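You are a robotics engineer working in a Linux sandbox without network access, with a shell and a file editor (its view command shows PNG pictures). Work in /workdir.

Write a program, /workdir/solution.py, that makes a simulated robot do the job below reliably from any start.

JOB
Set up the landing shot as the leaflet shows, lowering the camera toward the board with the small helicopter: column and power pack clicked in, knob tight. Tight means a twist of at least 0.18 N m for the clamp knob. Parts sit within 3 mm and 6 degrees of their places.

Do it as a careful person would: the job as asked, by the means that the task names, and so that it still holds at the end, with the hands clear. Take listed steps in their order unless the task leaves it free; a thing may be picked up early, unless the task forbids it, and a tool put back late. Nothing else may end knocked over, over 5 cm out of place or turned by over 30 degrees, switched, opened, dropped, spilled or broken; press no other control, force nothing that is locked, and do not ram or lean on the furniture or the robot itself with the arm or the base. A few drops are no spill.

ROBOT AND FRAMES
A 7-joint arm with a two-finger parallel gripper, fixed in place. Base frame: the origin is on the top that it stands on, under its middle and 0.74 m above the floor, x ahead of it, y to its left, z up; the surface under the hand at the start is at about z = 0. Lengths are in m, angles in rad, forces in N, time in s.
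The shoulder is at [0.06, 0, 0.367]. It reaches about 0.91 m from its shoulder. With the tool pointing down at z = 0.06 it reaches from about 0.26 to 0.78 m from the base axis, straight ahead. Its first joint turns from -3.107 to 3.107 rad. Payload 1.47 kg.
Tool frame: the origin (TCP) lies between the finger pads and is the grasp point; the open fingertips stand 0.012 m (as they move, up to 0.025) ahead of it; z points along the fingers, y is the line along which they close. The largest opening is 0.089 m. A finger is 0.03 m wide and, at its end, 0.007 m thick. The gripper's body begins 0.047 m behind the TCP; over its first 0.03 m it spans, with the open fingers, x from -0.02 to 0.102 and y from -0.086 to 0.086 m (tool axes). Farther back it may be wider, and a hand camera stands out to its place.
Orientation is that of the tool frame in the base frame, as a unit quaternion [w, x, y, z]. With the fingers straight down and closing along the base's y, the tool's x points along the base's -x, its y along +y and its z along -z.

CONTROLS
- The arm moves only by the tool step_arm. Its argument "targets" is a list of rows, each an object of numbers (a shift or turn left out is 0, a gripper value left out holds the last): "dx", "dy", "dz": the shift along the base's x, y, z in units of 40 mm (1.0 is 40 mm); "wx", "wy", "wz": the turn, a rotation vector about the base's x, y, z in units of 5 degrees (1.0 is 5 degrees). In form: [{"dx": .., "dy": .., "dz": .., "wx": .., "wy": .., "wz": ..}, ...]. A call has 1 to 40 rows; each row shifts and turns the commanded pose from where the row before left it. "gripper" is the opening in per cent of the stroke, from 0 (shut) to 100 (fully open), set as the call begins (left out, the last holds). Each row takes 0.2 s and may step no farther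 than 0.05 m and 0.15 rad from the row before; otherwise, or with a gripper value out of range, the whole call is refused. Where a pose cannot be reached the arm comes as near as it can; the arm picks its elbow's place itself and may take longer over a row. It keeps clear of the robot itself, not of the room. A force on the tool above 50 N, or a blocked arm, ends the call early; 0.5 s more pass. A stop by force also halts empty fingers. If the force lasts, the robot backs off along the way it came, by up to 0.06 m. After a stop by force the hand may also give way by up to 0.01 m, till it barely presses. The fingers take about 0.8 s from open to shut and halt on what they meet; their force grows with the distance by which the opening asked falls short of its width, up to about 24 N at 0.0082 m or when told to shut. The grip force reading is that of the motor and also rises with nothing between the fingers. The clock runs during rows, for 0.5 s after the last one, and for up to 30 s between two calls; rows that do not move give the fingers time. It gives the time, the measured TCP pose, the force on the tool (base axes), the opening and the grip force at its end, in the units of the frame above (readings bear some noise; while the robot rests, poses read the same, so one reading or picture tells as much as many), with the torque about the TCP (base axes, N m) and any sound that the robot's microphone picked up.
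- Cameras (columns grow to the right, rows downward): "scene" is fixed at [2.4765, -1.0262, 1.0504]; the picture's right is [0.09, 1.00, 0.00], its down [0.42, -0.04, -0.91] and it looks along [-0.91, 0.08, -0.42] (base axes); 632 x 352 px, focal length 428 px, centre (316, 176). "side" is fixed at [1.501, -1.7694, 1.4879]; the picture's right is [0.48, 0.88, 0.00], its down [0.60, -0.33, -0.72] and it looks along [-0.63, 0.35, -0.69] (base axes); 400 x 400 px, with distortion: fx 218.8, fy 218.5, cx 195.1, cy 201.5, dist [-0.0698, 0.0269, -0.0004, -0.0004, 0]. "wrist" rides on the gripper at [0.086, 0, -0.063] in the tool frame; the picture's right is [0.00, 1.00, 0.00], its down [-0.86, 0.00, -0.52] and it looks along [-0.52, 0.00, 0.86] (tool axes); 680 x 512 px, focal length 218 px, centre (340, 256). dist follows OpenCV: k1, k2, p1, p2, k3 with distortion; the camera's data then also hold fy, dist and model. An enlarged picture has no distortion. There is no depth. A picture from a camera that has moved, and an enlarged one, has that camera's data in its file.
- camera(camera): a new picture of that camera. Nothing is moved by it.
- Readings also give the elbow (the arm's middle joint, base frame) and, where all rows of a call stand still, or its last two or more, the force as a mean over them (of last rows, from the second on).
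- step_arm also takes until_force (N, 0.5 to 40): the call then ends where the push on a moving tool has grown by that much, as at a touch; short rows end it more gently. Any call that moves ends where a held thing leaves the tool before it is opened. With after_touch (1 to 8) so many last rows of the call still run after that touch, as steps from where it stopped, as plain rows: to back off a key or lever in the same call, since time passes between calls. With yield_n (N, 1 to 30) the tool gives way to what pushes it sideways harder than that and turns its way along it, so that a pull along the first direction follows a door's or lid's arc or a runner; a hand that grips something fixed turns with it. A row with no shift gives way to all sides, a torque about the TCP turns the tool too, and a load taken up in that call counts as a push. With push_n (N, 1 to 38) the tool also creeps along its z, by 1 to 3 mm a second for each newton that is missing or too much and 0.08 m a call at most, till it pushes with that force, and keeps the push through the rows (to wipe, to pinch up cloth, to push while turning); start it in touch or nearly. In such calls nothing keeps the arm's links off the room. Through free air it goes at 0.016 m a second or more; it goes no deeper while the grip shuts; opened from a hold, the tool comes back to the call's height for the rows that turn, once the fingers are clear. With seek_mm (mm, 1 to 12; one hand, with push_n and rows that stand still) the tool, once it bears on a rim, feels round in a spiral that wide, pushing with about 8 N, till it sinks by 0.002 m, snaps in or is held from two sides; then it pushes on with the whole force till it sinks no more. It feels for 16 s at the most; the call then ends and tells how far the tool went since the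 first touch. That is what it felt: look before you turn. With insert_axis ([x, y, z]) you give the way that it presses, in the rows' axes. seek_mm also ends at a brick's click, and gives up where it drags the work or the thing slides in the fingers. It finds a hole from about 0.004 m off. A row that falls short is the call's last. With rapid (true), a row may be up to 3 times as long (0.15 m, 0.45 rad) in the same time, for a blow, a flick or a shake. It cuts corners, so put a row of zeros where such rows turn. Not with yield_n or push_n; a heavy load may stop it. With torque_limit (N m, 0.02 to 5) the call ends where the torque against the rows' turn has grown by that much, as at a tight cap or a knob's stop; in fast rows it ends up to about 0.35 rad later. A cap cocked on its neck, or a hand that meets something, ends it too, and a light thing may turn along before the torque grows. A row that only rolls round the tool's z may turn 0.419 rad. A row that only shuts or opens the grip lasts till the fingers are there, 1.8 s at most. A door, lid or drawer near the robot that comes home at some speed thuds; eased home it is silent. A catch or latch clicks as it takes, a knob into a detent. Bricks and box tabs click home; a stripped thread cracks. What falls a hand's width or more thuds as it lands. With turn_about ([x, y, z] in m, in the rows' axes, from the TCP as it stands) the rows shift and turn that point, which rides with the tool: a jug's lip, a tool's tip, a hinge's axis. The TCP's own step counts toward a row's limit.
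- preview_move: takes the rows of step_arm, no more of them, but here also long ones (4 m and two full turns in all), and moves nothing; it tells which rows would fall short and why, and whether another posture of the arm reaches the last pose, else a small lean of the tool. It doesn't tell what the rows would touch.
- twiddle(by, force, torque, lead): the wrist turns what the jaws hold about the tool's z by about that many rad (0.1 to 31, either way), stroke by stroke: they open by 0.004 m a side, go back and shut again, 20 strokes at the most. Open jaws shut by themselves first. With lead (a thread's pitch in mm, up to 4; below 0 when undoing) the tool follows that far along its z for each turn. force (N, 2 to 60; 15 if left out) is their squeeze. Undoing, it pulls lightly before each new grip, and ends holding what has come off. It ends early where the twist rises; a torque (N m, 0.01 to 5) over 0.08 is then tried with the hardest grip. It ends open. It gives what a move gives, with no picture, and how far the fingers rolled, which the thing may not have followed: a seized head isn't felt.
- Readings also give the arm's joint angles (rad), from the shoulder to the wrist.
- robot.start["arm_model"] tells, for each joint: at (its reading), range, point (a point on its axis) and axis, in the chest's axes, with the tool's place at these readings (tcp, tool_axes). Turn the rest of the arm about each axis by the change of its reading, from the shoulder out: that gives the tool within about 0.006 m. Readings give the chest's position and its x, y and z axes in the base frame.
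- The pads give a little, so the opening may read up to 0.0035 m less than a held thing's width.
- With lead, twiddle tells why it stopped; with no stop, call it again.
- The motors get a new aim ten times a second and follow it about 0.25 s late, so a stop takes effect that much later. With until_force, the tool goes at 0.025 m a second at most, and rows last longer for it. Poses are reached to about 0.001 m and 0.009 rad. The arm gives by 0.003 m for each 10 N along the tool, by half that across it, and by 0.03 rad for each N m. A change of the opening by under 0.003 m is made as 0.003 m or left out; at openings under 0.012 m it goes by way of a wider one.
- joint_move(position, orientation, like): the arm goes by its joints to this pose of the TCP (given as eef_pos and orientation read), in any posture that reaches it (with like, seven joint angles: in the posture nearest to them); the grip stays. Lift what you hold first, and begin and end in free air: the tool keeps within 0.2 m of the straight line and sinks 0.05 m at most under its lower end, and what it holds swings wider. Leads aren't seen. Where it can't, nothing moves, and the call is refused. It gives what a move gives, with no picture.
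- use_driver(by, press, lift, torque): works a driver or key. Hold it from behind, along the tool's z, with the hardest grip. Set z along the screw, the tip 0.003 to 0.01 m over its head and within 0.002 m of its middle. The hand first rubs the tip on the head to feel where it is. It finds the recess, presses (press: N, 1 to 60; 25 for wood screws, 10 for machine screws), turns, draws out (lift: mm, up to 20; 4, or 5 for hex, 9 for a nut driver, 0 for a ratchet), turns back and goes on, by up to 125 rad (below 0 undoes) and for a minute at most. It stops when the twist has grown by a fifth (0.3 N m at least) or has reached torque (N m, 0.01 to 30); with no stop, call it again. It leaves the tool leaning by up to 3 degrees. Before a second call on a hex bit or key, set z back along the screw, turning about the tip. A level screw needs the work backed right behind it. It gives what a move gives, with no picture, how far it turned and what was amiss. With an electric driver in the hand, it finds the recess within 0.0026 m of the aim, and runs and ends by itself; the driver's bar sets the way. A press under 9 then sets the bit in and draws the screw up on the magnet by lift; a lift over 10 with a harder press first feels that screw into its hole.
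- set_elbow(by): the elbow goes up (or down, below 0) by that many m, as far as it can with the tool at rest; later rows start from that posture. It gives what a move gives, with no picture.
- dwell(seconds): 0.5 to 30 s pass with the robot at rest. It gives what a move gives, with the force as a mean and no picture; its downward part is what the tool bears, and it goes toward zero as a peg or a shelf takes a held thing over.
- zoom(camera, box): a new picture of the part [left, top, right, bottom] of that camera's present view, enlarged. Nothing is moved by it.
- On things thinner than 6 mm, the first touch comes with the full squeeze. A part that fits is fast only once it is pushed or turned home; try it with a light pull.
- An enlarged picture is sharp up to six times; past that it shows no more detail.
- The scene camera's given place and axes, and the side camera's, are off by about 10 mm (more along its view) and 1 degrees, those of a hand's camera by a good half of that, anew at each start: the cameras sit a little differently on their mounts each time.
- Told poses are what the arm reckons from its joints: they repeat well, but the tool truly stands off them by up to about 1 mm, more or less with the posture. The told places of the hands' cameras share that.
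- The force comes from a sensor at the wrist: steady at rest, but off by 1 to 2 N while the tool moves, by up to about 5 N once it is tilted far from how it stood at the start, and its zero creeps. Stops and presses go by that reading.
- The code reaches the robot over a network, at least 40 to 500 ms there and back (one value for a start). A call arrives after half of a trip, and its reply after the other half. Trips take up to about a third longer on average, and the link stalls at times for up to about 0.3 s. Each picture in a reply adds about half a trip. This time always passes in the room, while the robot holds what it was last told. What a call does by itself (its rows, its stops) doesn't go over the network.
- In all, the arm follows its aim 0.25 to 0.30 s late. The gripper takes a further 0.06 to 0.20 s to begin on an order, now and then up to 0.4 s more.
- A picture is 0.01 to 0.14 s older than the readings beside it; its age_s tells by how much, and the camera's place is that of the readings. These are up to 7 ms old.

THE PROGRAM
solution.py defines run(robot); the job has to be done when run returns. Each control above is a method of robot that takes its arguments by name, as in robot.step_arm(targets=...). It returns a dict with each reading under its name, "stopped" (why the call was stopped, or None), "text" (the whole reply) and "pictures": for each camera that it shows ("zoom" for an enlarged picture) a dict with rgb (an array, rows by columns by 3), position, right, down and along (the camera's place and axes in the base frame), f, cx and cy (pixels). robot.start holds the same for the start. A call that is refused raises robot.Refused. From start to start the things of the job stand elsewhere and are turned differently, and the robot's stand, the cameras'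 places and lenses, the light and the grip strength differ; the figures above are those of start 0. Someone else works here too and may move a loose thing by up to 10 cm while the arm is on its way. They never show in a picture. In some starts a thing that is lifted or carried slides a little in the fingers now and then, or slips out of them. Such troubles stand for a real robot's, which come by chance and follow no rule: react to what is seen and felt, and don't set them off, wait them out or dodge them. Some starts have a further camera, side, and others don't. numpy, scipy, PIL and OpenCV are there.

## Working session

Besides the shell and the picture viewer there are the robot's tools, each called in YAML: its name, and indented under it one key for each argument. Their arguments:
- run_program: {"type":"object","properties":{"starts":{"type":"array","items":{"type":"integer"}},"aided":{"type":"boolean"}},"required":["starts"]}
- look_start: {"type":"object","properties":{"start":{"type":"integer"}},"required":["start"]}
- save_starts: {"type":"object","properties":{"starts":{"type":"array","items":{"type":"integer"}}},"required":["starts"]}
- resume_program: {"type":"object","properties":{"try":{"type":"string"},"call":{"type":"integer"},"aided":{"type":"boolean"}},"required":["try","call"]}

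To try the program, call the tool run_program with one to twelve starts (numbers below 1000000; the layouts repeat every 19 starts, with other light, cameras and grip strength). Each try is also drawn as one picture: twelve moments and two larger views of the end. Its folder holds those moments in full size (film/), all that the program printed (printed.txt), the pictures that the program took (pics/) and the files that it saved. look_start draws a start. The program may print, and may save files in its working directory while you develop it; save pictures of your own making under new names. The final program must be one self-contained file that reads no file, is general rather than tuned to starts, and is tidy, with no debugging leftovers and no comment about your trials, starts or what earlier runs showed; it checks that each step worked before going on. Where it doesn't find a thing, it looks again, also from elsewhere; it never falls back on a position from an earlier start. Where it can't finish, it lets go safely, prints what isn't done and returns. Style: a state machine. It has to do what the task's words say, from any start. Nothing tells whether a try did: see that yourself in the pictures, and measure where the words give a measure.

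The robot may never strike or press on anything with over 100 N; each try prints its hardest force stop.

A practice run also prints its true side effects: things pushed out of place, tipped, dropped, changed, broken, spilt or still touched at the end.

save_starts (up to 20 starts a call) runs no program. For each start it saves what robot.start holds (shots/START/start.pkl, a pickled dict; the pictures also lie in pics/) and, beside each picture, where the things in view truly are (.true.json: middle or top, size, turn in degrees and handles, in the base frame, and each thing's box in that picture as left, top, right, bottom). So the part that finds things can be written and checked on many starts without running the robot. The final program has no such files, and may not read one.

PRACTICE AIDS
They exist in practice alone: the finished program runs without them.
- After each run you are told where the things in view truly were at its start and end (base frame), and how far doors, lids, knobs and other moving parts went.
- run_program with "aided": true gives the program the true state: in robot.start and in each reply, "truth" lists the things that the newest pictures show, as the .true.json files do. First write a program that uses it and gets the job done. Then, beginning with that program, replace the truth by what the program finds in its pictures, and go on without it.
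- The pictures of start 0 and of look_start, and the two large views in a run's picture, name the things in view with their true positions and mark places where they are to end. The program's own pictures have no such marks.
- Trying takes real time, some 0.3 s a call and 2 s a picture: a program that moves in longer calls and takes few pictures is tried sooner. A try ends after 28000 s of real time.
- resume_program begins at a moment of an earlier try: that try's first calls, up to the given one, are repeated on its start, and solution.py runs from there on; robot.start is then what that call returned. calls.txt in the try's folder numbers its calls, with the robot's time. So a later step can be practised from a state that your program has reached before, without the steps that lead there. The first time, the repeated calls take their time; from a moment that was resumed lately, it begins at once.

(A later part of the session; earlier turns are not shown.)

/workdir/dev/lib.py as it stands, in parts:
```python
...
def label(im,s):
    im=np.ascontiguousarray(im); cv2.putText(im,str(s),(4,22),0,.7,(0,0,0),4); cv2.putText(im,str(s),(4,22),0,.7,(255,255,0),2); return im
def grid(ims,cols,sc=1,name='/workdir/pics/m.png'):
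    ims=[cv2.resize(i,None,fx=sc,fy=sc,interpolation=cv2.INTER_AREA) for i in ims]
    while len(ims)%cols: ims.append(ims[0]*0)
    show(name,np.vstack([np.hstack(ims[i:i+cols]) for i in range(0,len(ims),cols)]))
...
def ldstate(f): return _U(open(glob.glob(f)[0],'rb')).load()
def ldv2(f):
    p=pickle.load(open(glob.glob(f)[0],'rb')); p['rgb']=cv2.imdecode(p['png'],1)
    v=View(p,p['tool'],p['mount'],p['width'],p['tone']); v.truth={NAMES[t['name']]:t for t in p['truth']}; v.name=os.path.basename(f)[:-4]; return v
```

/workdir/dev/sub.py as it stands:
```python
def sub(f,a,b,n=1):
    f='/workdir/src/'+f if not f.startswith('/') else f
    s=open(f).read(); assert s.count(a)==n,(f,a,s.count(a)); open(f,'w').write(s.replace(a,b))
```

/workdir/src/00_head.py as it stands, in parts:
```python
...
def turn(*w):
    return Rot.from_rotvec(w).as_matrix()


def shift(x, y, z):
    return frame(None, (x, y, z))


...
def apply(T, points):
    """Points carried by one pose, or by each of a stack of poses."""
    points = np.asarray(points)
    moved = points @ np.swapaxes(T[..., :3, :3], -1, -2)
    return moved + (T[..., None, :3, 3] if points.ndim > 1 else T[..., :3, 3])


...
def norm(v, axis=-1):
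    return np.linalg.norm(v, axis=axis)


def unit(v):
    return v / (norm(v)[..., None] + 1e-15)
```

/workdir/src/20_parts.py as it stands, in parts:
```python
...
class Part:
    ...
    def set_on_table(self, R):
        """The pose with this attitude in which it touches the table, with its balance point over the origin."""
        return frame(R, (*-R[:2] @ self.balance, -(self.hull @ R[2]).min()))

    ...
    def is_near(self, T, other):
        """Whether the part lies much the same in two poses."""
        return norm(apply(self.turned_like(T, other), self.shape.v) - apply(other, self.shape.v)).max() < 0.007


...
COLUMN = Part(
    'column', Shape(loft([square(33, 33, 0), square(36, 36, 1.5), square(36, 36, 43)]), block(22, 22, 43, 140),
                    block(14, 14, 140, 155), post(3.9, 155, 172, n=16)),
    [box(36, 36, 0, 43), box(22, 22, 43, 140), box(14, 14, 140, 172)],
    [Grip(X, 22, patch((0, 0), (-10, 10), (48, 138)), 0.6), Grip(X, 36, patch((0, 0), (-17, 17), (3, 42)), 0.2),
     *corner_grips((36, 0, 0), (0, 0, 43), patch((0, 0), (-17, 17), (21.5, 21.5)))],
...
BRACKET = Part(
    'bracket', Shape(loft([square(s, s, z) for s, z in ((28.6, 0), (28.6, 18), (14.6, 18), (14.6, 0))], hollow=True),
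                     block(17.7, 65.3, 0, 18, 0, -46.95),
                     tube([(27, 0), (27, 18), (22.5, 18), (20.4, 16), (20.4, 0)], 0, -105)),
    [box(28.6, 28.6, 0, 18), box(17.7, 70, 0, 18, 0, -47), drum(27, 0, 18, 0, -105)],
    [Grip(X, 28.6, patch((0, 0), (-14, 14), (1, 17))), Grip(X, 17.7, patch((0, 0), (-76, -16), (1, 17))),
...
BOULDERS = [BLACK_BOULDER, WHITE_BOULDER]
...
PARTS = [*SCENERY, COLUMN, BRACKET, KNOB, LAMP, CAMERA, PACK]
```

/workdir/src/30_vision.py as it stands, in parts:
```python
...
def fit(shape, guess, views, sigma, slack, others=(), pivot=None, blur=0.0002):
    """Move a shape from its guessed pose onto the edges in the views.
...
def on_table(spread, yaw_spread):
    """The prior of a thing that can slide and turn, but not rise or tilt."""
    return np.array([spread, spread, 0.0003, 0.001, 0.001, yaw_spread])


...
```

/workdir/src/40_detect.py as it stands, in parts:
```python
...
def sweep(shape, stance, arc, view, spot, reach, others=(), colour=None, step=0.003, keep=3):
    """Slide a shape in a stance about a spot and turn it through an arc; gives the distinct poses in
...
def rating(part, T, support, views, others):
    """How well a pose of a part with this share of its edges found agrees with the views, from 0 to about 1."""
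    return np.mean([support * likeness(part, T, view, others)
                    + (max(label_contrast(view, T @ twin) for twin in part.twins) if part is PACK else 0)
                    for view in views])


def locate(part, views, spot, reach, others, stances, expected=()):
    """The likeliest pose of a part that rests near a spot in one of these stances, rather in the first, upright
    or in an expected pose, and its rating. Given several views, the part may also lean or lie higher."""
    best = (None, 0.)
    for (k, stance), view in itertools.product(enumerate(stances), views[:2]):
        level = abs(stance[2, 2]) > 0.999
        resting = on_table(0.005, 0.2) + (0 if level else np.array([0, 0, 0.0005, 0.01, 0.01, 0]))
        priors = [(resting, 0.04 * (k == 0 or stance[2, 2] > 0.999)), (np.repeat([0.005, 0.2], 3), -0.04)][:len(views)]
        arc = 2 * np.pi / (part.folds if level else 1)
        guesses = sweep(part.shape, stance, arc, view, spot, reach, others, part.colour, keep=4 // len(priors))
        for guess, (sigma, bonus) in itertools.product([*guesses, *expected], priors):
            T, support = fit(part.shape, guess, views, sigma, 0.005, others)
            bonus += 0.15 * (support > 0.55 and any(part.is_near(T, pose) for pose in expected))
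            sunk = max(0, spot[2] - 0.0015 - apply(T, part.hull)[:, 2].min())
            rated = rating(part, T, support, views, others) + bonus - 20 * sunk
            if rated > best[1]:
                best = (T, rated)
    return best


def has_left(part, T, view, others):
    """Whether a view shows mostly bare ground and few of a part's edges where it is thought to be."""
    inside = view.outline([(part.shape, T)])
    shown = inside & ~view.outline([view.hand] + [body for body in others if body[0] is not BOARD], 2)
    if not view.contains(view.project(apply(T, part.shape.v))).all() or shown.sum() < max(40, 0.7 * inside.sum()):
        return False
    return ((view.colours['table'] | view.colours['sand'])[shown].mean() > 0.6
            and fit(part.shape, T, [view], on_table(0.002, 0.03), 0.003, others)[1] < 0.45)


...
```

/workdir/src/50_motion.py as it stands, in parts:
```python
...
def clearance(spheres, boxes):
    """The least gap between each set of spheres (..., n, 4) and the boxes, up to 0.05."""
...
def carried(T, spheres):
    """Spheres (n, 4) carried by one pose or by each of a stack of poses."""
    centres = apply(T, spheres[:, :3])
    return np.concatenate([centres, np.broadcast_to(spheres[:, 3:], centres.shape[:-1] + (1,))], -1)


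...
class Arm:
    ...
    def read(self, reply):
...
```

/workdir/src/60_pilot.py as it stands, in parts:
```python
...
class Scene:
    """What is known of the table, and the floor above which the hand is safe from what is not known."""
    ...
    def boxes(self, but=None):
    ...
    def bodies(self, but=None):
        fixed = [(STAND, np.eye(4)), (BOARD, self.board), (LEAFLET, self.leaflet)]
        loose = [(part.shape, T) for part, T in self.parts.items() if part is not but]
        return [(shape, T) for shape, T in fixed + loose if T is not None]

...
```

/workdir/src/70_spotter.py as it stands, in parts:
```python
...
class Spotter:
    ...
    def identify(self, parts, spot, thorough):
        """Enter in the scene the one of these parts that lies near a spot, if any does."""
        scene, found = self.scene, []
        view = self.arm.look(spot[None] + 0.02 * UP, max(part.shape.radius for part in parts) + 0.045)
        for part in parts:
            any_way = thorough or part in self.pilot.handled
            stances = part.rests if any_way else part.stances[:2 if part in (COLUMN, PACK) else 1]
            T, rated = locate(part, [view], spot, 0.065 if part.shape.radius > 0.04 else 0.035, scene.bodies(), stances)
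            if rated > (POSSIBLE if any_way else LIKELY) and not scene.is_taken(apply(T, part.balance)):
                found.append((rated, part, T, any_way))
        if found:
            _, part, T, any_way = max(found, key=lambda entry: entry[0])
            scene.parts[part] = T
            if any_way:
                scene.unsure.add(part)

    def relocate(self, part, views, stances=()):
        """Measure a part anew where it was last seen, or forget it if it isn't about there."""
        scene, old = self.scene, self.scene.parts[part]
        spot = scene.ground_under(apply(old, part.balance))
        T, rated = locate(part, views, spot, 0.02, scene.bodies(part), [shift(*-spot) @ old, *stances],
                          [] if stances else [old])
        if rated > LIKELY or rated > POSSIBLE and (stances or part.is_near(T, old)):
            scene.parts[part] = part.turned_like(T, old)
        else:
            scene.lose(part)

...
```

run_program:
  starts: [140,141,142,143,144,145,146,147]
  aided: true

```text
start 140: the program ran to its end; ended at 910 s after 406 calls; force stops 0; side effects: none; picture: runs/041_start140/film.png
truly, at the start (base frame, m): black boulder middle [0.254, 0.114, 0.015], turned 44.0 degrees; small helicopter middle [0.135, 0.408, 0.035], turned 104.0 degrees; camera bracket middle [0.7, 0.375, 0.009], turned -103.0 degrees; ring lamp middle [0.641, 0.173, 0.017], turned -87.0 degrees; descent camera middle [0.772, 0.276, 0.038], turned 111.0 degrees; column middle [0.328, 0.422, 0.015], turned 9.0 degrees; clamp knob middle [0.553, 0.147, 0.009], turned 93.0 degrees; power pack middle [0.785, 0.043, 0.01], turned -94.0 degrees
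truly, at the end (base frame, m): black boulder middle [0.382, 0.249, 0.033], turned 1.0 degrees; white boulder middle [0.559, 0.305, 0.033], turned 0.0 degrees; small helicopter middle [0.47, 0.265, 0.053], turned 0.0 degrees; camera bracket middle [0.47, 0.311, 0.167], turned 0.0 degrees; ring lamp middle [0.471, 0.265, 0.171], turned -61.0 degrees; descent camera middle [0.471, 0.265, 0.194], turned 1.0 degrees; column middle [0.47, 0.37, 0.104], turned 180.0 degrees; clamp knob middle [0.47, 0.37, 0.185], turned 106.0 degrees; power pack middle [0.471, 0.265, 0.235], turned -179.0 degrees
mode 0
inject press
press: injected
The landing shot is set up.
end t 903.7 calls 404 cpu 87 troubles 1

start 141: the program ran to its end; ended at 715 s after 382 calls; force stops 0; side effects: none; picture: runs/041_start141/film.png
truly, at the start (base frame, m): black boulder middle [0.272, 0.155, 0.015], turned -3.0 degrees; white boulder middle [0.263, 0.004, 0.015], turned 47.0 degrees; small helicopter middle [0.335, 0.331, 0.035], turned -64.0 degrees; camera bracket middle [0.829, 0.256, 0.009], turned 74.0 degrees; ring lamp middle [0.731, 0.091, 0.017], turned 44.0 degrees; descent camera middle [0.846, 0.08, 0.038], turned 76.0 degrees; column middle [0.414, 0.075, 0.015], turned -178.0 degrees; clamp knob middle [0.632, 0.038, 0.009], turned -179.0 degrees; power pack middle [0.72, 0.213, 0.01], turned 89.0 degrees; camera rig leaflet middle [0.52, 0.513, 0.133], turned 0.0 degrees
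truly, at the end (base frame, m): black boulder middle [0.434, 0.199, 0.033], turned 0.0 degrees; white boulder middle [0.608, 0.256, 0.033], turned 1.0 degrees; small helicopter middle [0.52, 0.215, 0.053], turned 180.0 degrees; camera bracket middle [0.52, 0.261, 0.167], turned 0.0 degrees; ring lamp middle [0.521, 0.216, 0.171], turned 59.0 degrees; descent camera middle [0.521, 0.216, 0.194], turned 1.0 degrees; column middle [0.52, 0.32, 0.104], turned 180.0 degrees; clamp knob middle [0.52, 0.32, 0.185], turned -162.0 degrees; power pack middle [0.521, 0.216, 0.235], turned -178.0 degrees; camera rig leaflet middle [0.52, 0.513, 0.133], turned 0.0 degrees
mode 1
inject press
press: injected
The landing shot is set up.
end t 713.7 calls 379 cpu 76 troubles 1

start 142: the program ran to its end; ended at 804 s after 418 calls; force stops 0; side effects: none; picture: runs/041_start142/film.png
truly, at the start (base frame, m): black boulder middle [0.59, 0.281, 0.015], turned -108.0 degrees; white boulder middle [0.47, 0.399, 0.015], turned -62.0 degrees; small helicopter middle [0.731, 0.237, 0.035], turned 136.0 degrees; camera bracket middle [0.464, -0.29, 0.009], turned 62.0 degrees; ring lamp middle [0.31, -0.133, 0.017], turned -25.0 degrees; descent camera middle [0.309, 0.094, 0.038], turned 105.0 degrees; column middle [0.413, 0.359, 0.015], turned 141.0 degrees; clamp knob middle [0.217, -0.063, 0.009], turned 110.0 degrees; power pack middle [0.261, 0.038, 0.01], turned 66.0 degrees; camera rig leaflet middle [0.678, -0.093, 0.133], turned -131.0 degrees
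truly, at the end (base frame, m): black boulder middle [0.543, 0.19, 0.033], turned -135.0 degrees; white boulder middle [0.459, 0.026, 0.033], turned -135.0 degrees; small helicopter middle [0.492, 0.117, 0.053], turned 45.0 degrees; camera bracket middle [0.525, 0.084, 0.167], turned -135.0 degrees; ring lamp middle [0.493, 0.117, 0.171], turned 13.0 degrees; descent camera middle [0.494, 0.117, 0.194], turned 46.0 degrees; column middle [0.566, 0.042, 0.104], turned -135.0 degrees; clamp knob middle [0.566, 0.042, 0.185], turned -38.0 degrees; power pack middle [0.493, 0.117, 0.235], turned 45.0 degrees; camera rig leaflet middle [0.678, -0.093, 0.133], turned -131.0 degrees
mode 2
inject ('check', 'bracket')
inject ('check', 'lamp')
inject ('check', 'camera')
The landing shot is set up.
end t 801.1 calls 413 cpu 96 troubles 0

start 143: the program ran to its end; ended at 1119 s after 520 calls; force stops 1, the hardest at 50 N; side effects: none; picture: runs/041_start143/film.png
truly, at the start (base frame, m): black boulder middle [0.239, 0.193, 0.015], turned 4.0 degrees; white boulder middle [0.272, -0.018, 0.015], turned 76.0 degrees; small helicopter middle [0.163, 0.318, 0.035], turned -178.0 degrees; camera bracket middle [0.713, 0.017, 0.009], turned -14.0 degrees; ring lamp middle [0.786, 0.343, 0.017], turned -138.0 degrees; descent camera middle [0.894, -0.014, 0.038], turned -120.0 degrees; column middle [0.308, 0.245, 0.015], turned -94.0 degrees; clamp knob middle [0.768, 0.155, 0.009], turned -5.0 degrees; power pack middle [0.493, -0.044, 0.01], turned -18.0 degrees
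truly, at the end (base frame, m): black boulder middle [0.433, 0.15, 0.033], turned 0.0 degrees; small helicopter middle [0.52, 0.165, 0.053], turned -180.0 degrees; camera bracket middle [0.52, 0.211, 0.167], turned 0.0 degrees; ring lamp middle [0.519, 0.164, 0.171], turned -23.0 degrees; descent camera middle [0.519, 0.164, 0.194], turned 180.0 degrees; column middle [0.52, 0.27, 0.104], turned 180.0 degrees; clamp knob middle [0.52, 0.27, 0.185], turned 104.0 degrees; power pack middle [0.519, 0.164, 0.235], turned 179.0 degrees; camera rig leaflet middle [0.503, 0.464, 0.133], turned 2.0 degrees
mode 3
inject ('check', 'helicopter')
inject ('inspect', 'black boulder')
inject ('inspect', 'white boulder')
inject ('inspect', 'camera')
The landing shot is set up.
end t 1112.6 calls 517 cpu 93 troubles 0

start 144: the program ran to its end; ended at 872 s after 415 calls; force stops 0; side effects: none; picture: runs/041_start144/film.png
truly, at the start (base frame, m): black boulder middle [0.616, -0.357, 0.015], turned 174.0 degrees; white boulder middle [0.733, -0.293, 0.015], turned 169.0 degrees; small helicopter middle [0.55, -0.454, 0.035], turned 67.0 degrees; camera bracket middle [0.236, -0.164, 0.009], turned -127.0 degrees; ring lamp middle [0.407, 0.01, 0.017], turned 83.0 degrees; descent camera middle [0.306, -0.081, 0.038], turned -45.0 degrees; column middle [0.621, -0.207, 0.015], turned 101.0 degrees; clamp knob middle [0.196, -0.232, 0.009], turned -145.0 degrees; power pack middle [0.461, -0.124, 0.01], turned 112.0 degrees; camera rig leaflet middle [0.259, -0.49, 0.133], turned 135.0 degrees
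truly, at the end (base frame, m): black boulder middle [0.543, -0.331, 0.033], turned 135.0 degrees; white boulder middle [0.38, -0.245, 0.033], turned 136.0 degrees; small helicopter middle [0.471, -0.279, 0.053], turned 135.0 degrees; camera bracket middle [0.382, -0.159, 0.03], turned 63.0 degrees; ring lamp middle [0.407, 0.01, 0.017], turned 83.0 degrees; descent camera middle [0.306, -0.081, 0.038], turned -45.0 degrees; column middle [0.396, -0.353, 0.104], turned 135.0 degrees; clamp knob middle [0.196, -0.232, 0.009], turned -145.0 degrees; power pack middle [0.461, -0.124, 0.01], turned 112.0 degrees
mode 0
inject press
press: injected
carry: the arm was stopped: the held thing left the tool; the commanded pose is now the measured one
The bracket does not show.
The bracket does not show.
The bracket does not show.
Not done: bracket, knob, lamp, camera, power pack
end t 871.4 calls 415 cpu 353 troubles 2

start 145: the program ran to its end; ended at 840 s after 388 calls; force stops 0; side effects: none; picture: runs/041_start145/film.png
truly, at the start (base frame, m): black boulder middle [0.659, 0.075, 0.015], turned -167.0 degrees; white boulder middle [0.779, -0.038, 0.015], turned -122.0 degrees; small helicopter middle [0.645, -0.022, 0.035], turned -175.0 degrees; camera bracket middle [0.243, -0.22, 0.009], turned -88.0 degrees; ring lamp middle [0.206, -0.085, 0.017], turned -27.0 degrees; descent camera middle [0.323, -0.114, 0.038], turned -52.0 degrees; column middle [0.754, -0.289, 0.015], turned 103.0 degrees; clamp knob middle [0.215, 0.052, 0.009], turned 7.0 degrees
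truly, at the end (base frame, m): black boulder middle [0.568, -0.1, 0.033], turned 180.0 degrees; white boulder middle [0.393, -0.156, 0.033], turned 180.0 degrees; small helicopter middle [0.48, -0.115, 0.053], turned -180.0 degrees; camera bracket middle [0.481, -0.161, 0.167], turned 180.0 degrees; ring lamp middle [0.482, -0.116, 0.171], turned 116.0 degrees; descent camera middle [0.482, -0.116, 0.194], turned 0.0 degrees; column middle [0.48, -0.22, 0.104], turned 0.0 degrees; clamp knob middle [0.48, -0.22, 0.185], turned -10.0 degrees; power pack middle [0.482, -0.115, 0.235], turned -1.0 degrees; camera rig leaflet middle [0.462, -0.382, 0.133], turned -178.0 degrees
mode 1
The landing shot is set up.
end t 834.1 calls 384 cpu 76 troubles 0

start 146: the program ran to its end; ended at 825 s after 464 calls; force stops 0; side effects: none; picture: runs/041_start146/film.png
truly, at the start (base frame, m): black boulder middle [0.161, 0.252, 0.015], turned 38.0 degrees; small helicopter middle [0.323, 0.1, 0.035], turned -91.0 degrees; camera bracket middle [0.786, 0.172, 0.009], turned 41.0 degrees; ring lamp middle [0.481, 0.07, 0.017], turned 107.0 degrees; descent camera middle [0.6, 0.209, 0.038], turned 49.0 degrees; column middle [0.107, 0.336, 0.015], turned -17.0 degrees; clamp knob middle [0.49, 0.004, 0.009], turned 95.0 degrees; power pack middle [0.621, 0.484, 0.01], turned -113.0 degrees; camera rig leaflet middle [0.289, 0.525, 0.133], turned -3.0 degrees
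truly, at the end (base frame, m): black boulder middle [0.284, 0.25, 0.033], turned 0.0 degrees; white boulder middle [0.457, 0.305, 0.033], turned -1.0 degrees; small helicopter middle [0.37, 0.265, 0.053], turned -180.0 degrees; camera bracket middle [0.37, 0.311, 0.167], turned 0.0 degrees; ring lamp middle [0.371, 0.265, 0.171], turned 147.0 degrees; descent camera middle [0.371, 0.264, 0.194], turned 1.0 degrees; column middle [0.37, 0.37, 0.104], turned 0.0 degrees; clamp knob middle [0.37, 0.37, 0.185], turned 131.0 degrees; power pack middle [0.371, 0.264, 0.235], turned -179.0 degrees; camera rig leaflet middle [0.289, 0.525, 0.133], turned -3.0 degrees
mode 2
inject ('check', 'bracket')
inject ('check', 'lamp')
inject ('check', 'camera')
The landing shot is set up.
end t 823.3 calls 464 cpu 109 troubles 0

start 147: the program ran to its end; ended at 937 s after 520 calls; force stops 0; side effects: none; picture: runs/041_start147/film.png
truly, at the start (base frame, m): black boulder middle [0.241, 0.182, 0.015], turned 38.0 degrees; white boulder middle [0.169, 0.117, 0.015], turned 81.0 degrees; small helicopter middle [0.198, 0.31, 0.035], turned -42.0 degrees; camera bracket middle [0.557, 0.086, 0.009], turned 76.0 degrees; ring lamp middle [0.725, 0.279, 0.017], turned -54.0 degrees; descent camera middle [0.765, 0.071, 0.038], turned -111.0 degrees; column middle [0.302, 0.004, 0.015], turned -100.0 degrees; clamp knob middle [0.652, 0.202, 0.009], turned -153.0 degrees; power pack middle [0.417, 0.072, 0.01], turned 112.0 degrees; camera rig leaflet middle [0.542, 0.46, 0.133], turned 0.0 degrees
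truly, at the end (base frame, m): black boulder middle [0.383, 0.199, 0.033], turned 0.0 degrees; white boulder middle [0.558, 0.255, 0.033], turned 0.0 degrees; small helicopter middle [0.471, 0.215, 0.053], turned 0.0 degrees; camera bracket middle [0.469, 0.261, 0.167], turned -1.0 degrees; ring lamp middle [0.469, 0.215, 0.171], turned -32.0 degrees; descent camera middle [0.469, 0.216, 0.194], turned 180.0 degrees; column middle [0.47, 0.32, 0.104], turned 180.0 degrees; clamp knob middle [0.47, 0.32, 0.185], turned -148.0 degrees; power pack middle [0.469, 0.215, 0.235], turned 180.0 degrees; camera rig leaflet middle [0.542, 0.46, 0.133], turned 0.0 degrees
mode 3
inject ('check', 'helicopter')
pick: the fingers missed the lamp
inject ('inspect', 'black boulder')
inject ('inspect', 'white boulder')
inject ('inspect', 'camera')
The landing shot is set up.
end t 935.0 calls 516 cpu 98 troubles 1
```

```bash
cd /workdir; grep -n -A200 "== carry_bracket" runs/041_start144/trace.txt | cut -c1-200 | head -50; ls runs/041_start144 | grep -E "^v" | tail -80 | tr '\n' ' '
```

```text
294:== carry_bracket t 393.4 call 230 cpu 70
295-  held v076_carry_bracket sup 0.73 0.73 2 change [ 0.1 -0.1  0.3] [-0.  -0.1 -0.2] err [-0.9  0.7  1.1] -0.6
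296-   #232 swing [ 397.  -232.4  199.6] [-0.74, -0.01, 0.13, 2.48, 0.04, 0.64, 0.31] off 0.27
297-   #232 joint_move 0 [0 0 0]  -> [ 397.  -232.4  199.6] F [4.  0.  6.5] T [-50. 380. -10.] w 0.0 stopped: the held thing left the tool; the commanded pose is now the measured one
298-  TROUBLE the arm was stopped: the held thing left the tool; the commanded pose is now the measured one
299-== recover_bracket t 395.5 call 232 cpu 70
300-   #233 step_arm 3 [0 0 0]  -> [ 388.5 -231.   192.7] F [-0.   0.1 -0.2] T [-10. -20.   0.] w 0.0 
301-== survey_bracket t 396.9 call 233 cpu 70
302-   #234 swing [ 431.8 -125.4  335.6] [-0.19, -0.13, 0.01, 2.15, -0.26, 1.3, 1.48] off 0.01
303-  locate v078_survey_bracket bracket 0.54 err [11.9 -4.6 43. ] tilt 89/162
304-   #237 swing [ 396.8 -165.3  213.9] [-0.34, -0.02, -0.24, 2.4, 0.3, 0.95, 0.79] off 0.26
305-   #239 swing [ 396.4 -164.9  249.1] [-0.34, -0.09, -0.24, 2.37, 0.26, 1.04, 0.83] off 0.0
306-   #240 swing [ 383.1 -131.9  210. ] [-0.17, -0.1, -0.08, 2.51, -0.33, 0.92, -0.02] off 0.07
307-   #242 swing [ 420.7 -175.1  211.6] [-0.18, 0.04, -0.15, 2.34, -0.33, 0.92, -1.68] off 0.13
308-  locate v081_survey_bracket bracket 0.24 err [-1.1 -0.8 -3. ] tilt 0/162
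309-   #244 swing [ 413.4 -110.8  336.5] [-0.35, -0.12, -0.02, 2.12, 0.11, 1.41, -1.98] off 0.03
310-  locate v083_survey_bracket bracket 0.29 err [ -2.5  -9.1 -21. ] tilt 0/162
311-   #247 swing [ 550. -182.  335.] [-0.39, 0.1, -0.08, 1.94, 0.34, 1.03, -2.2] off 0.09
312-  locate v085_survey_bracket bracket 0.25 err [ -5.9  -5.  -21. ] tilt 180/162
313-   #250 swing [ 637.6 -330.2  335.3] [-0.47, 0.45, -0.04, 1.51, -0.08, 0.89, -0.46] off 0.03
314-  locate v087_survey_bracket bracket 0.27 err [22.7 -8.5 43.3] tilt 91/162
315-   #253 swing [ 390.9 -369.9  336.8] [-0.87, 0.12, -0.11, 1.89, 0.33, 1.21, -1.1] off 0.11
316-  locate v089_survey_bracket bracket 0.3 err [  0.3  13.  -21. ] tilt 0/162
317-   #256 swing [ 128.2 -230.2  290.8] [-1.45, -0.43, 0.09, 2.53, 0.1, 1.42, -1.41] off 0.07
318-   #257 swing [  87.2 -205.6  336. ] [-1.59, -0.77, -0.06, 2.64, 0.16, 1.5, -1.66] off 0.07
319-  locate v091_survey_bracket bracket 0.26 err [  6.    5.7 -21. ] tilt 0/162
320-   #260 swing [ 107.4 -279.6  327.9] [-1.66, -0.52, 0.26, 2.48, 0.07, 1.34, -1.59] off 0.08
321-   #261 swing [ 552.8 -528.3  334.9] [-0.83, 0.69, 0.02, 1.14, 0.0, 1.02, -0.82] off 0.02
322-  locate v093_survey_bracket bracket 0.24 err [ -0.1  22.1 -21. ] tilt 0/162
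323-   #264 swing [520.8  65.5 336.9] [0.03, 0.14, 0.01, 1.83, 0.22, 1.38, -1.6] off 0.01
324-  locate v095_survey_bracket bracket 0.28 err [-6.8 -9.4 -7.7] tilt 91/162
325-   #267 swing [ 688.9 -297.3  295.7] [-0.5, 0.48, 0.02, 1.68, 0.56, 0.5, -0.91] off 0.0
326-   #269 swing [ 442.1 -252.   329.8] [-0.53, 0.2, -0.08, 1.76, 0.07, 1.48, -0.64] off 0.08
327-  locate v098_survey_bracket bracket 0.3 err [  1.7   3.  -21. ] tilt 0/162
328-  locate v099_survey_bracket bracket 0.29 err [  1.5   3.2 -21. ] tilt 0/162
329-   #273 swing [ 430.8 -122.   330.1] [-0.4, -0.04, 0.02, 2.05, 0.12, 1.41, -0.42] off 0.01
330-  locate v101_survey_bracket bracket 0.29 err [ -4.   -6.5 -21. ] tilt 0/162
331-   #276 swing [ 556.9 -211.6  329.8] [-0.43, 0.17, -0.09, 1.86, 0.35, 1.05, 0.89] off 0.09
332-  locate v103_survey_bracket bracket 0.25 err [  1.4   7.2 -21. ] tilt 0/162
333-   #279 swing [ 588.5 -421.9  331.3] [-0.71, 0.55, -0.03, 1.35, 0.25, 1.02, 1.25] off 0.03
334-  locate v105_survey_bracket bracket 0.26 err [  1.2  24.3 -21. ] tilt 180/162
335-   #282 swing [ 444.2 -417.2  329.1] [-0.92, 0.55, 0.02, 1.27, 0.18, 1.56, 1.17] off 0.02
336-  locate v107_survey_bracket bracket 0.28 err [  3.7  24.7 -21. ] tilt 0/162
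337-   #285 swing [ 338.2 -151.3  289.7] [-0.46, -0.0, 0.11, 2.16, -0.19, 1.55, 1.81] off 0.12
338-  locate v109_survey_bracket bracket 0.3 err [  4.9   4.9 -21. ] tilt 0/162
339-   #288 swing [ 522.7 -535.5  329.8] [-0.89, 0.62, 0.03, 1.26, 0.01, 0.96, 2.27] off 0.03
340-   #290 swing [526.8  36.3 328.2] [-0.04, 0.16, 0.02, 1.82, 0.21, 1.38, 1.49] off 0.02
341-   #292 swing [ 735.4 -175.8  294.9] [-0.15, 0.51, -0.06, 1.64, -0.58, 0.56, 1.8] off 0.03
342-== survey_bracket t 550.5 call 293 cpu 162
343-   #294 swing [ 470.5 -105.9  335.6] [-0.14, -0.02, 0.01, 2.02, -0.25, 1.33, 1.53] off 0.02
v108_survey_bracket.pkl v109_survey_bracket.pkl v110_survey_bracket.pkl v111_survey_bracket.pkl v112_survey_bracket.pkl v113_survey_bracket.pkl v114_survey_bracket.jpg v114_survey_bracket.pkl v115_survey_bracket.pkl v116_survey_bracket.pkl v117_survey_bracket.pkl v118_survey_bracket.pkl v119_survey_bracket.pkl v120_survey_bracket.pkl v121_survey_bracket.pkl v122_survey_bracket.pkl v123_survey_bracket.pkl v124_survey_bracket.pkl v125_survey_bracket.pkl v126_survey_bracket.pkl v127_survey_bracket.pkl v128_survey_bracket.pkl v129_survey_bracket.pkl v130_survey_bracket.pkl v131_survey_bracket.pkl v132_survey_bracket.pkl v133_survey_bracket.pkl v134_survey_bracket.pkl v135_survey_bracket.pkl v136_survey_bracket.pkl v137_survey_bracket.pkl v138_survey_bracket.pkl v139_survey_bracket.pkl v140_survey_bracket.pkl v141_survey_bracket.pkl v142_survey_bracket.pkl v143_survey_bracket.pkl v144_survey_bracket.pkl v145_survey_bracket.pkl v146_survey_bracket.pkl v147_survey_bracket.pkl v148_survey_bracket.pkl v149_survey_bracket.pkl v150_survey_bracket.pkl v151_survey_bracket.jpg v151_survey_bracket.pkl v152_survey_bracket.pkl v153_survey_bracket.pkl v154_survey_bracket.pkl v155_survey_bracket.pkl v156_survey_bracket.pkl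 v157_survey_bracket.pkl v158_survey_bracket.pkl v159_survey_bracket.pkl v160_survey_bracket.pkl v161_survey_bracket.pkl v162_survey_bracket.pkl v163_survey_bracket.pkl v164_survey_bracket.pkl v165_survey_bracket.pkl v166_survey_bracket.pkl v167_survey_bracket.pkl v168_survey_bracket.pkl v169_survey_bracket.pkl v170_survey_bracket.pkl v171_survey_bracket.pkl v172_survey_bracket.pkl v173_survey_bracket.pkl v174_survey_bracket.pkl v175_survey_bracket.pkl v176_survey_bracket.pkl v177_survey_bracket.pkl v178_survey_bracket.pkl v179_survey_bracket.pkl v180_survey_bracket.pkl v181_survey_bracket.pkl v182_survey_bracket.pkl v183_survey_bracket.pkl v184_survey_bracket.pkl v185_survey_bracket.pkl 
```

```bash
cd /workdir; python - <<'E'
exec(open('/workdir/dev/lib.py').read())
ims=[label(ldv2('runs/041_start144/v%03d_*.pkl'%k).rgb.copy(),k) for k in (76,78,79,80,81,83)]
ims=[cv2.resize(i,(680,512)) for i in ims]
grid(ims,3,0.8)
E
sed -n 280,297p runs/041_start144/trace.txt | cut -c1-200
```

```text
  placed column 0.66 off [-0.1  0.1  0.8] [-0.   0.2 -0. ] err [-0.3  0.5  0.8] -0.2 tilt 0
== choose_column t 368.0 call 218 cpu 60
== approach_bracket t 368.0 call 218 cpu 68
   #219 step_arm 1 [0 0 0] {'gripper': 56.982} -> [ 355.4 -427.3  217.6] F [-0.5 -0.2 -0.2] T [ 30. -60. -40.] w 50.8 
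   #220 swing [ 302.3 -246.6  341. ] [-1.01, -0.34, 0.11, 2.33, 0.2, 1.28, -0.44] off 0.0
   #221 swing [ 281.7 -199.1  108.1] [-0.82, -0.01, 0.09, 2.86, 0.01, 0.3, -0.08] off 0.09
  locate v074_approach_bracket bracket 0.91 err [-0.3  1.7  1.1] -0.5
== pick_bracket t 382.1 call 223 cpu 69
   #224 step_arm 2 [  0.9   1.1 -21.8]  -> [ 281.9 -198.1   85.4] F [-0.3 -0.6 -0.3] T [ 80. -50.   0.] w 50.8 
  locate v075_pick_bracket bracket 0.91 err [-0.3  1.2  1.2] -0.4
   #227 step_arm 1 [ 0.2 -0.5  0.2]  -> [ 282.7 -199.    86.7] F [-0.2 -0.4 -0.1] T [ 60. -30.   0.] w 50.8 
   #228 step_arm 12 [ -0.2   0.2 -55.1] {'until_force': 5} -> [ 282.5 -198.5   30.2] F [-0.6 -0.1 -0.4] T [ 30. -70.   0.] w 50.8 
   #229 step_arm 1 [0 0 0] {'gripper': 0.0} -> [ 283.  -199.1   31.1] F [-0.1 -0.1 -0.1] T [-30. -90.  10.] w 28.4 
   #230 step_arm 8 [ 0.   0.  86.2]  -> [ 282.1 -198.7  117.7] F [-0.4 -0.2 -1.4] T [  10. -130.   20.] w 28.4 
== carry_bracket t 393.4 call 230 cpu 70
  held v076_carry_bracket sup 0.73 0.73 2 change [ 0.1 -0.1  0.3] [-0.  -0.1 -0.2] err [-0.9  0.7  1.1] -0.6
   #232 swing [ 397.  -232.4  199.6] [-0.74, -0.01, 0.13, 2.48, 0.04, 0.64, 0.31] off 0.27
   #232 joint_move 0 [0 0 0]  -> [ 397.  -232.4  199.6] F [4.  0.  6.5] T [-50. 380. -10.] w 0.0 stopped: the held thing left the tool; the commanded pose is now the measured one
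```

View /workdir/pics/m.png

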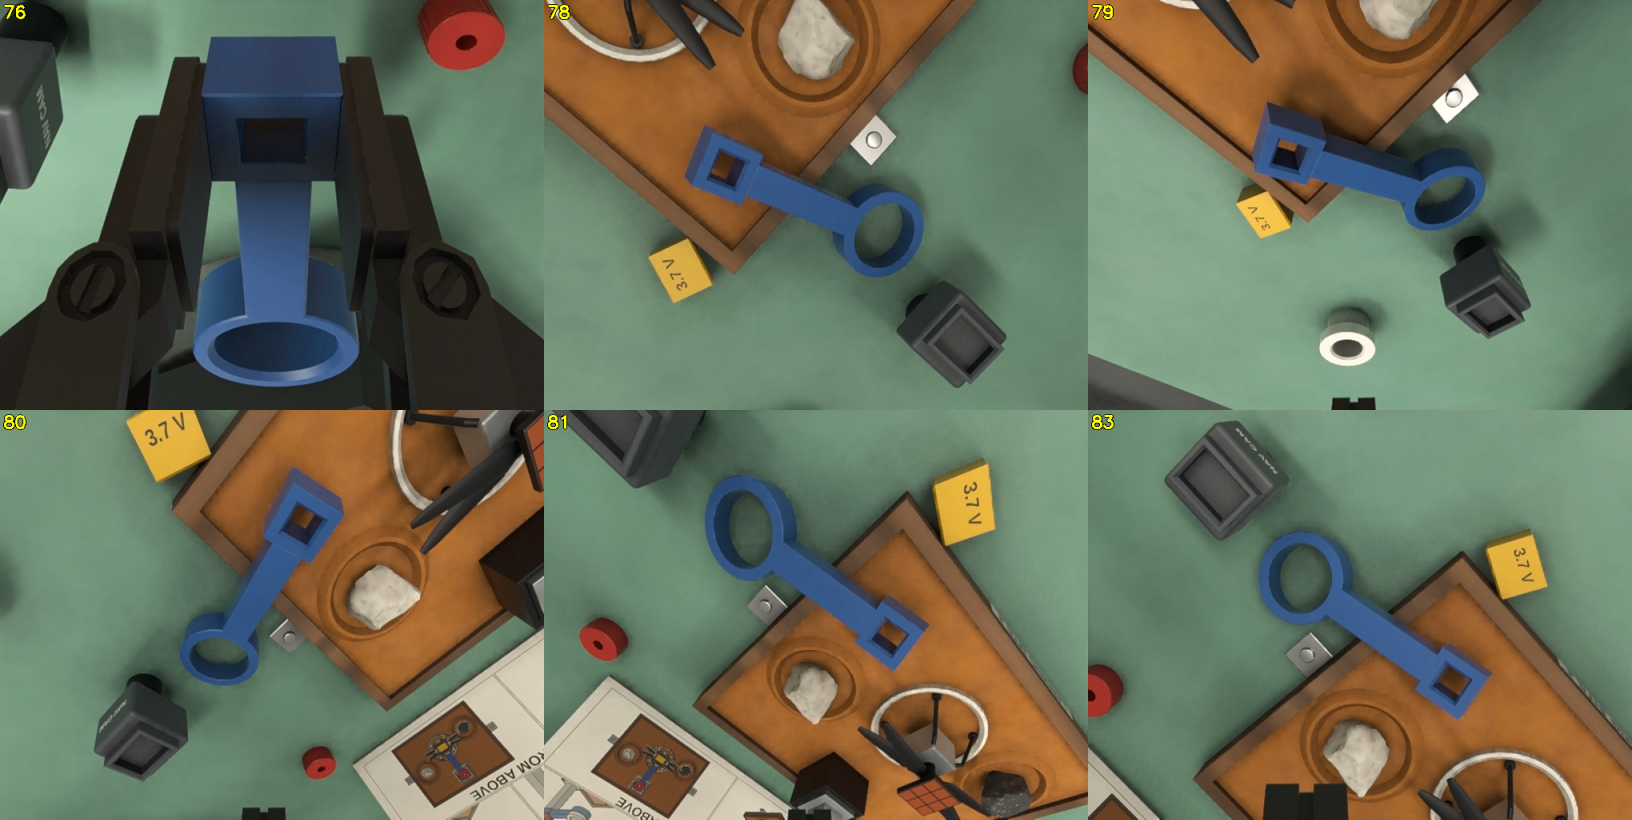

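```bash
cd /workdir; grep -h "joint_move.*left the tool" runs/03*/trace.txt runs/04*/trace.txt | cut -c1-120; python - <<'E'
exec(open('/workdir/dev/lib.py').read())
s=ldstate('runs/041_start144/s232_recover*'); c=ldstate('runs/041_start144/s230_carry*')
T=s['arm']['pose']@s['pilot']['in_hand']
print('collar',T[:3,3],'ring',apply(T,(0,-.105,0)),'col',s['scene']['parts'][COLUMN][:3,3]); print(s['arm']['q'],c['arm']['q'])
T=c['arm']['pose']@c['pilot']['in_hand']; print('collar',T[:3,3],'ring',apply(T,(0,-.105,0)))
print(s['job']['goal'])
sc=Scene(); vars(sc).update(s['scene'])
print(clearance(carried(s['arm']['pose']@s['pilot']['in_hand'],BRACKET.spheres),sc.boxes()))
E
```

```text
   #78 joint_move 0 [0 0 0]  -> [389.  196.9 184.2] F [-0.1  0.5  1.7] T [-210.   20.  -10.] w 0.0 stopped: the held thi
   #339 joint_move 0 [0 0 0]  -> [298.7 378.1 120.4] F [ 0.   0.2 -0.1] T [-10. -20.   0.] w 0.0 heard: thud | stopped: 
   #84 joint_move 0 [0 0 0]  -> [594.  322.9 345.5] F [ 0.6 -3.4  0.1] T [190.  40. 220.] w 0.3 heard: thud | stopped: t
   #131 joint_move 0 [0 0 0]  -> [392.7 350.9 206.9] F [-0.1 -0.1  0.1] T [ 10.   0. -30.] w 0.0 heard: thud | stopped: 
   #79 joint_move 0 [0 0 0]  -> [433.2  15.6 125.2] F [ 0.2 -0.5  0.2] T [100.  40.   0.] w 0.0 stopped: the held thing 
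   #267 joint_move 0 [0 0 0]  -> [ 325.9 -384.3  180.2] F [5.7 2.6 1.3] T [-260.  590.   10.] w 0.0 heard: thud | stoppe
   #106 joint_move 0 [0 0 0]  -> [282.6 383.5 169.9] F [12.7 -6.1 -0.5] T [ 580. 1220.  -10.] w 0.0 stopped: the held th
   #138 joint_move 0 [0 0 0]  -> [ 619.9 -235.   205.2] F [-0.7 -1.6 -0.4] T [130. -80.  50.] w 0.0 heard: thud | stoppe
   #232 joint_move 0 [0 0 0]  -> [ 397.  -232.4  199.6] F [4.  0.  6.5] T [-50. 380. -10.] w 0.0 stopped: the held thing
collar [ 0.3979 -0.232   0.1699] ring [ 0.337  -0.1466  0.1669] col [ 0.3954 -0.3526  0.0188]
[-0.735 -0.014  0.126  2.477  0.035  0.642  0.312] [-0.806 -0.056  0.08   2.862  0.019  0.335 -0.087]
collar [ 0.2815 -0.1982  0.0877] ring [ 0.1982 -0.1343  0.0879]
[[-0.7046 -0.7096  0.      0.3959]
 [ 0.7096 -0.7046  0.     -0.3525]
 [ 0.      0.      1.      0.1588]
 [ 0.      0.      0.      1.    ]]
0.05
```

```bash
cd /workdir; cat > dev/t19.py <<'E'
exec(open('/workdir/dev/lib.py').read())
s=ldstate('runs/041_start144/s233_survey*'); sc=Scene(); vars(sc).update(s['scene'])
V={k:ldv2('runs/041_start144/v%03d_*.pkl'%k) for k in (78,79,80,81,83,85,87,89,91)}
t=V[79].truth[BRACKET]; print(t)
for p in PARTS: print(p.name,len(p.stances),len(p.rests),[np.round(T[2,:3],2).tolist() for T in p.rests][:8])
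part=BRACKET; spot=np.array([.385,-.16,0]); others=sc.bodies()
def leaning(part):
    out=[]
    for st in part.stances:
        v=apply(st,part.hull)[:,:2]; far=unit(v[norm(v).argmax()])
        for a in (-.3,-.15,.15,.3): out.append(part.set_on_table(turn(*(a*np.array([-far[1],far[0],0])))@st[:3,:3]))
    return out
L=leaning(part)
for k in (78,83,85,87,89,91):
    t0=time.time(); T,r=locate(part,[V[k]],spot,0.065,others,L)
    print(k,round(r,2),apply(T,part.shape.middle)-t['centre'],np.degrees(np.arccos(T[2,2])),round(time.time()-t0,1))
t0=time.time(); T,r=locate(part,[V[79],V[80],V[81]],spot,0.02,others,[shift(*-spot)@T,*part.rests]); print(r,apply(T,part.shape.middle)-t['centre'],np.degrees(np.arccos(T[2,2])),time.time()-t0)
# wide fit
vs=[V[79],V[80],V[81]]
for st in part.rests:
    for g in sweep(part.shape,st,2*np.pi,vs[0],spot,0.03,others,part.colour,keep=2):
        T,sup=fit(part.shape,g,vs,np.repeat([0.02,0.3],3),0.02,others)
        print(np.round(st[2,:3],1),round(sup,2),apply(T,part.shape.middle)-t['centre'],np.degrees(np.arccos(T[2,2])).round())
E
python dev/t19.py
```

```text
{'name': 'camera bracket', 'centre': [0.382, -0.159, 0.03], 'size': [0.054, 0.146, 0.018], 'yaw': 63.0, 'tilt': 162, 'foot_top_z': [-0.002, 0.062]}
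black boulder 6 27 [[0.0, 0.0, 1.0], [0.27, 0.25, -0.93], [-0.17, -0.96, 0.23], [-0.63, 0.77, 0.13], [0.52, 0.78, 0.36], [0.62, -0.78, -0.01], [0.15, 0.99, 0.03], [-0.33, 0.82, -0.47]]
white boulder 7 22 [[0.0, 0.0, 1.0], [-0.94, -0.09, -0.32], [0.66, 0.56, -0.5], [-0.04, -0.95, -0.31], [-0.17, -0.29, -0.94], [-0.16, 0.96, -0.2], [0.14, -0.84, 0.53], [0.08, 0.8, 0.59]]
helicopter 4 5 [[0.0, 0.0, 1.0], [0.0, 0.98, -0.19], [-0.0, 0.0, -1.0], [-0.81, 0.0, 0.58], [0.38, 0.36, -0.85]]
column 3 3 [[0.0, 0.0, 1.0], [-1.0, 0.0, -0.07], [-0.0, 0.0, -1.0]]
bracket 5 6 [[0.0, 0.0, 1.0], [-0.0, 0.0, -1.0], [-0.99, -0.11, 0.0], [0.99, -0.11, 0.0], [-0.0, -1.0, 0.0], [0.1, 1.0, -0.0]]
knob 3 3 [[0.0, 0.0, 1.0], [-0.0, 0.0, -1.0], [-0.77, 0.63, 0.0]]
lamp 3 4 [[0.0, 0.0, 1.0], [-0.0, 0.0, -1.0], [0.09, 0.96, 0.28], [-0.77, 0.63, 0.0]]
camera 4 8 [[0.0, 0.0, 1.0], [-0.0, 0.0, -1.0], [-1.0, 0.0, 0.0], [0.0, 1.0, 0.0], [0.64, -0.64, 0.41], [0.64, 0.64, 0.41], [-0.71, 0.71, 0.0], [-0.71, -0.71, 0.0]]
power pack 4 6 [[0.0, 0.0, 1.0], [0.0, 1.0, 0.0], [-0.0, 0.0, -1.0], [1.0, 0.0, 0.0], [-0.71, 0.0, 0.71], [0.0, 0.71, 0.71]]
78 0.65 [0.0003 0.0007 0.    ] 163.26923375588953 18.1
83 0.68 [ 0.0012 -0.0026  0.0004] 163.4266150814009 19.0
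85 0.69 [-0.0022  0.0012  0.0002] 163.48740383140196 19.9
87 0.63 [-0.0011  0.0028  0.0004] 162.5454324016108 19.9
89 0.68 [ 0.0008  0.0007 -0.0001] 162.36275241678962 19.2
91 0.62 [ 0.0009 -0.0013 -0.0005] 162.47861212187007 14.9
0.7505860896210478 [-0.0003  0.0001  0.0005] 162.46400183309203 10.26576852798462
[0. 0. 1.] 0.57 [-0.0005  0.0001  0.0008] 17.0
[0. 0. 1.] 0.29 [ 0.0051  0.022  -0.0059] 16.0
[-0.  0. -1.] 0.72 [-0.0004  0.      0.0005] 162.0
[-0.  0. -1.] 0.4 [ 0.0051  0.0224 -0.0036] 162.0
[-1.  -0.1  0. ] 0.21 [ 0.0039  0.0069 -0.0056] 122.0
[-1.  -0.1  0. ] 0.21 [ 0.014   0.0068 -0.0091] 60.0
[ 1.  -0.1  0. ] 0.2 [ 0.006   0.0092 -0.009 ] 58.0
[ 1.  -0.1  0. ] 0.21 [ 0.0141  0.0066 -0.0087] 120.0
[-0. -1.  0.] 0.17 [-0.02   -0.0331  0.0483] 85.0
[-0. -1.  0.] 0.16 [-0.0217 -0.0328  0.0452] 97.0
[ 0.1  1.  -0. ] 0.13 [-0.0232 -0.0041  0.0484] 88.0
[ 0.1  1.  -0. ] 0.15 [-0.0282 -0.0059  0.0456] 93.0
```

```bash
cd /workdir; cat > /tmp/e.py <<'E'
exec(open('dev/sub.py').read())
D='40_detect.py'
s=open('src/'+D).read(); a=s.index('def locate('); b=s.index('def has_left(')
open('src/'+D,'w').write(s[:a]+'''def locate(part, views, spot, reach, others, stances, may_lean, expected=()):
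    """The likeliest pose of a part that rests near a spot in one of these stances, rather in the first, upright
    or in an expected pose, and its rating. It may also lean from them, as when it has fallen on something."""
    best, play = (None, 0.), part.shape.radius / 4
    for (k, stance), view in itertools.product(enumerate(stances), views[:2]):
        level = abs(stance[2, 2]) > 0.999
        resting = on_table(0.005, 0.2) + (0 if level else np.array([0, 0, 0.0005, 0.01, 0.01, 0]))
        priors = [(resting, 0.005, 0.04 * (k == 0 or stance[2, 2] > 0.999))]
        priors += [(np.repeat([play, 0.25], 3), play, -0.04)] * may_lean
        arc = 2 * np.pi / (part.folds if level else 1)
        guesses = sweep(part.shape, stance, arc, view, spot, reach, others, part.colour, keep=4 // len(views[:2]))
        for guess, (sigma, slack, bonus) in itertools.product([*guesses, *expected], priors):
            T, support = fit(part.shape, guess, views, sigma, slack, others)
            bonus += 0.15 * (support > 0.55 and any(part.is_near(T, pose) for pose in expected))
            sunk = max(0, spot[2] - 0.0015 - apply(T, part.hull)[:, 2].min())
            rated = rating(part, T, support, views, others) + bonus - 20 * sunk
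            if rated > best[1]:
                best = (T, rated)
    return best


'''+s[b:])
S='70_spotter.py'
sub(S,'''            T, rated = locate(part, [view], spot, 0.065 if part.shape.radius > 0.04 else 0.035, scene.bodies(), stances)
''','''            reach = 0.065 if part.shape.radius > 0.04 else 0.035
            T, rated = locate(part, [view], spot, reach, scene.bodies(), stances, any_way and part not in BOULDERS)
''')
sub(S,'''[shift(*-spot) @ old, *stances],
                          [] if stances else [old])''','''[shift(*-spot) @ old, *stances],
                          bool(stances), [] if stances else [old])''')
E
python /tmp/e.py; cat > dev/t19.py <<'E'
exec(open('/workdir/dev/lib.py').read())
s=ldstate('runs/041_start144/s233_survey*'); sc=Scene(); vars(sc).update(s['scene'])
V={k:ldv2('runs/041_start144/v%03d_*.pkl'%k) for k in (78,79,80,81,83,85,87,89,91)}
t=V[79].truth[BRACKET]
part=BRACKET; spot=np.array([.385,-.16,0]); others=sc.bodies()
for k in (78,83,85,87,89,91):
  for sp in (spot,spot+(0,0,.018)):
    t0=time.time(); T,r=locate(part,[V[k]],sp,0.065,others,part.rests,True)
    print(k,round(r,2),apply(T,part.shape.middle)-t['centre'],np.degrees(np.arccos(T[2,2])),round(time.time()-t0,1))
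for sp in (spot,spot+(0,0,.018)):
  t0=time.time(); T2,r=locate(part,[V[79],V[80],V[81]],sp,0.02,others,[shift(*-sp)@T,*part.rests],True); print(r,apply(T2,part.shape.middle)-t['centre'],np.degrees(np.arccos(T2[2,2])),time.time()-t0)
E
python dev/t19.py
```

```text
78 0.72 [ 0.0001  0.0004 -0.0005] 162.77098968671402 6.8
78 0.53 [ 0.0145 -0.006   0.0608] 89.51572091303196 6.6
83 0.61 [ 0.0009 -0.0027  0.0006] 17.055432970175996 7.0
83 0.41 [ 0.001  -0.0029  0.    ] 162.56276646558976 7.2
85 0.72 [-0.0027  0.0009 -0.0007] 163.0330870532246 6.8
85 0.4 [-0.0026  0.0009 -0.0005] 163.00946488896764 6.5
87 0.3 [-0.0043  0.0044  0.0033] 23.07169787387878 6.2
87 0.31 [ 0.0209 -0.0068  0.0166] 168.99859925975545 6.6
89 0.47 [-0.0016  0.0031 -0.0035] 160.68177974675453 6.3
89 0.32 [ 0.0003  0.0021 -0.0028] 162.8200990222475 6.8
91 0.51 [-0.0125 -0.0174  0.    ] 162.5521143205623 5.8
91 0.36 [ 0.0008 -0.0013 -0.0005] 162.43357082307867 5.8
0.7526887086191573 [-0.0004  0.      0.0005] 162.3502335171017 11.481683015823364
0.43326948458221715 [-0.0004  0.      0.0005] 162.35023351716458 12.088504791259766
```

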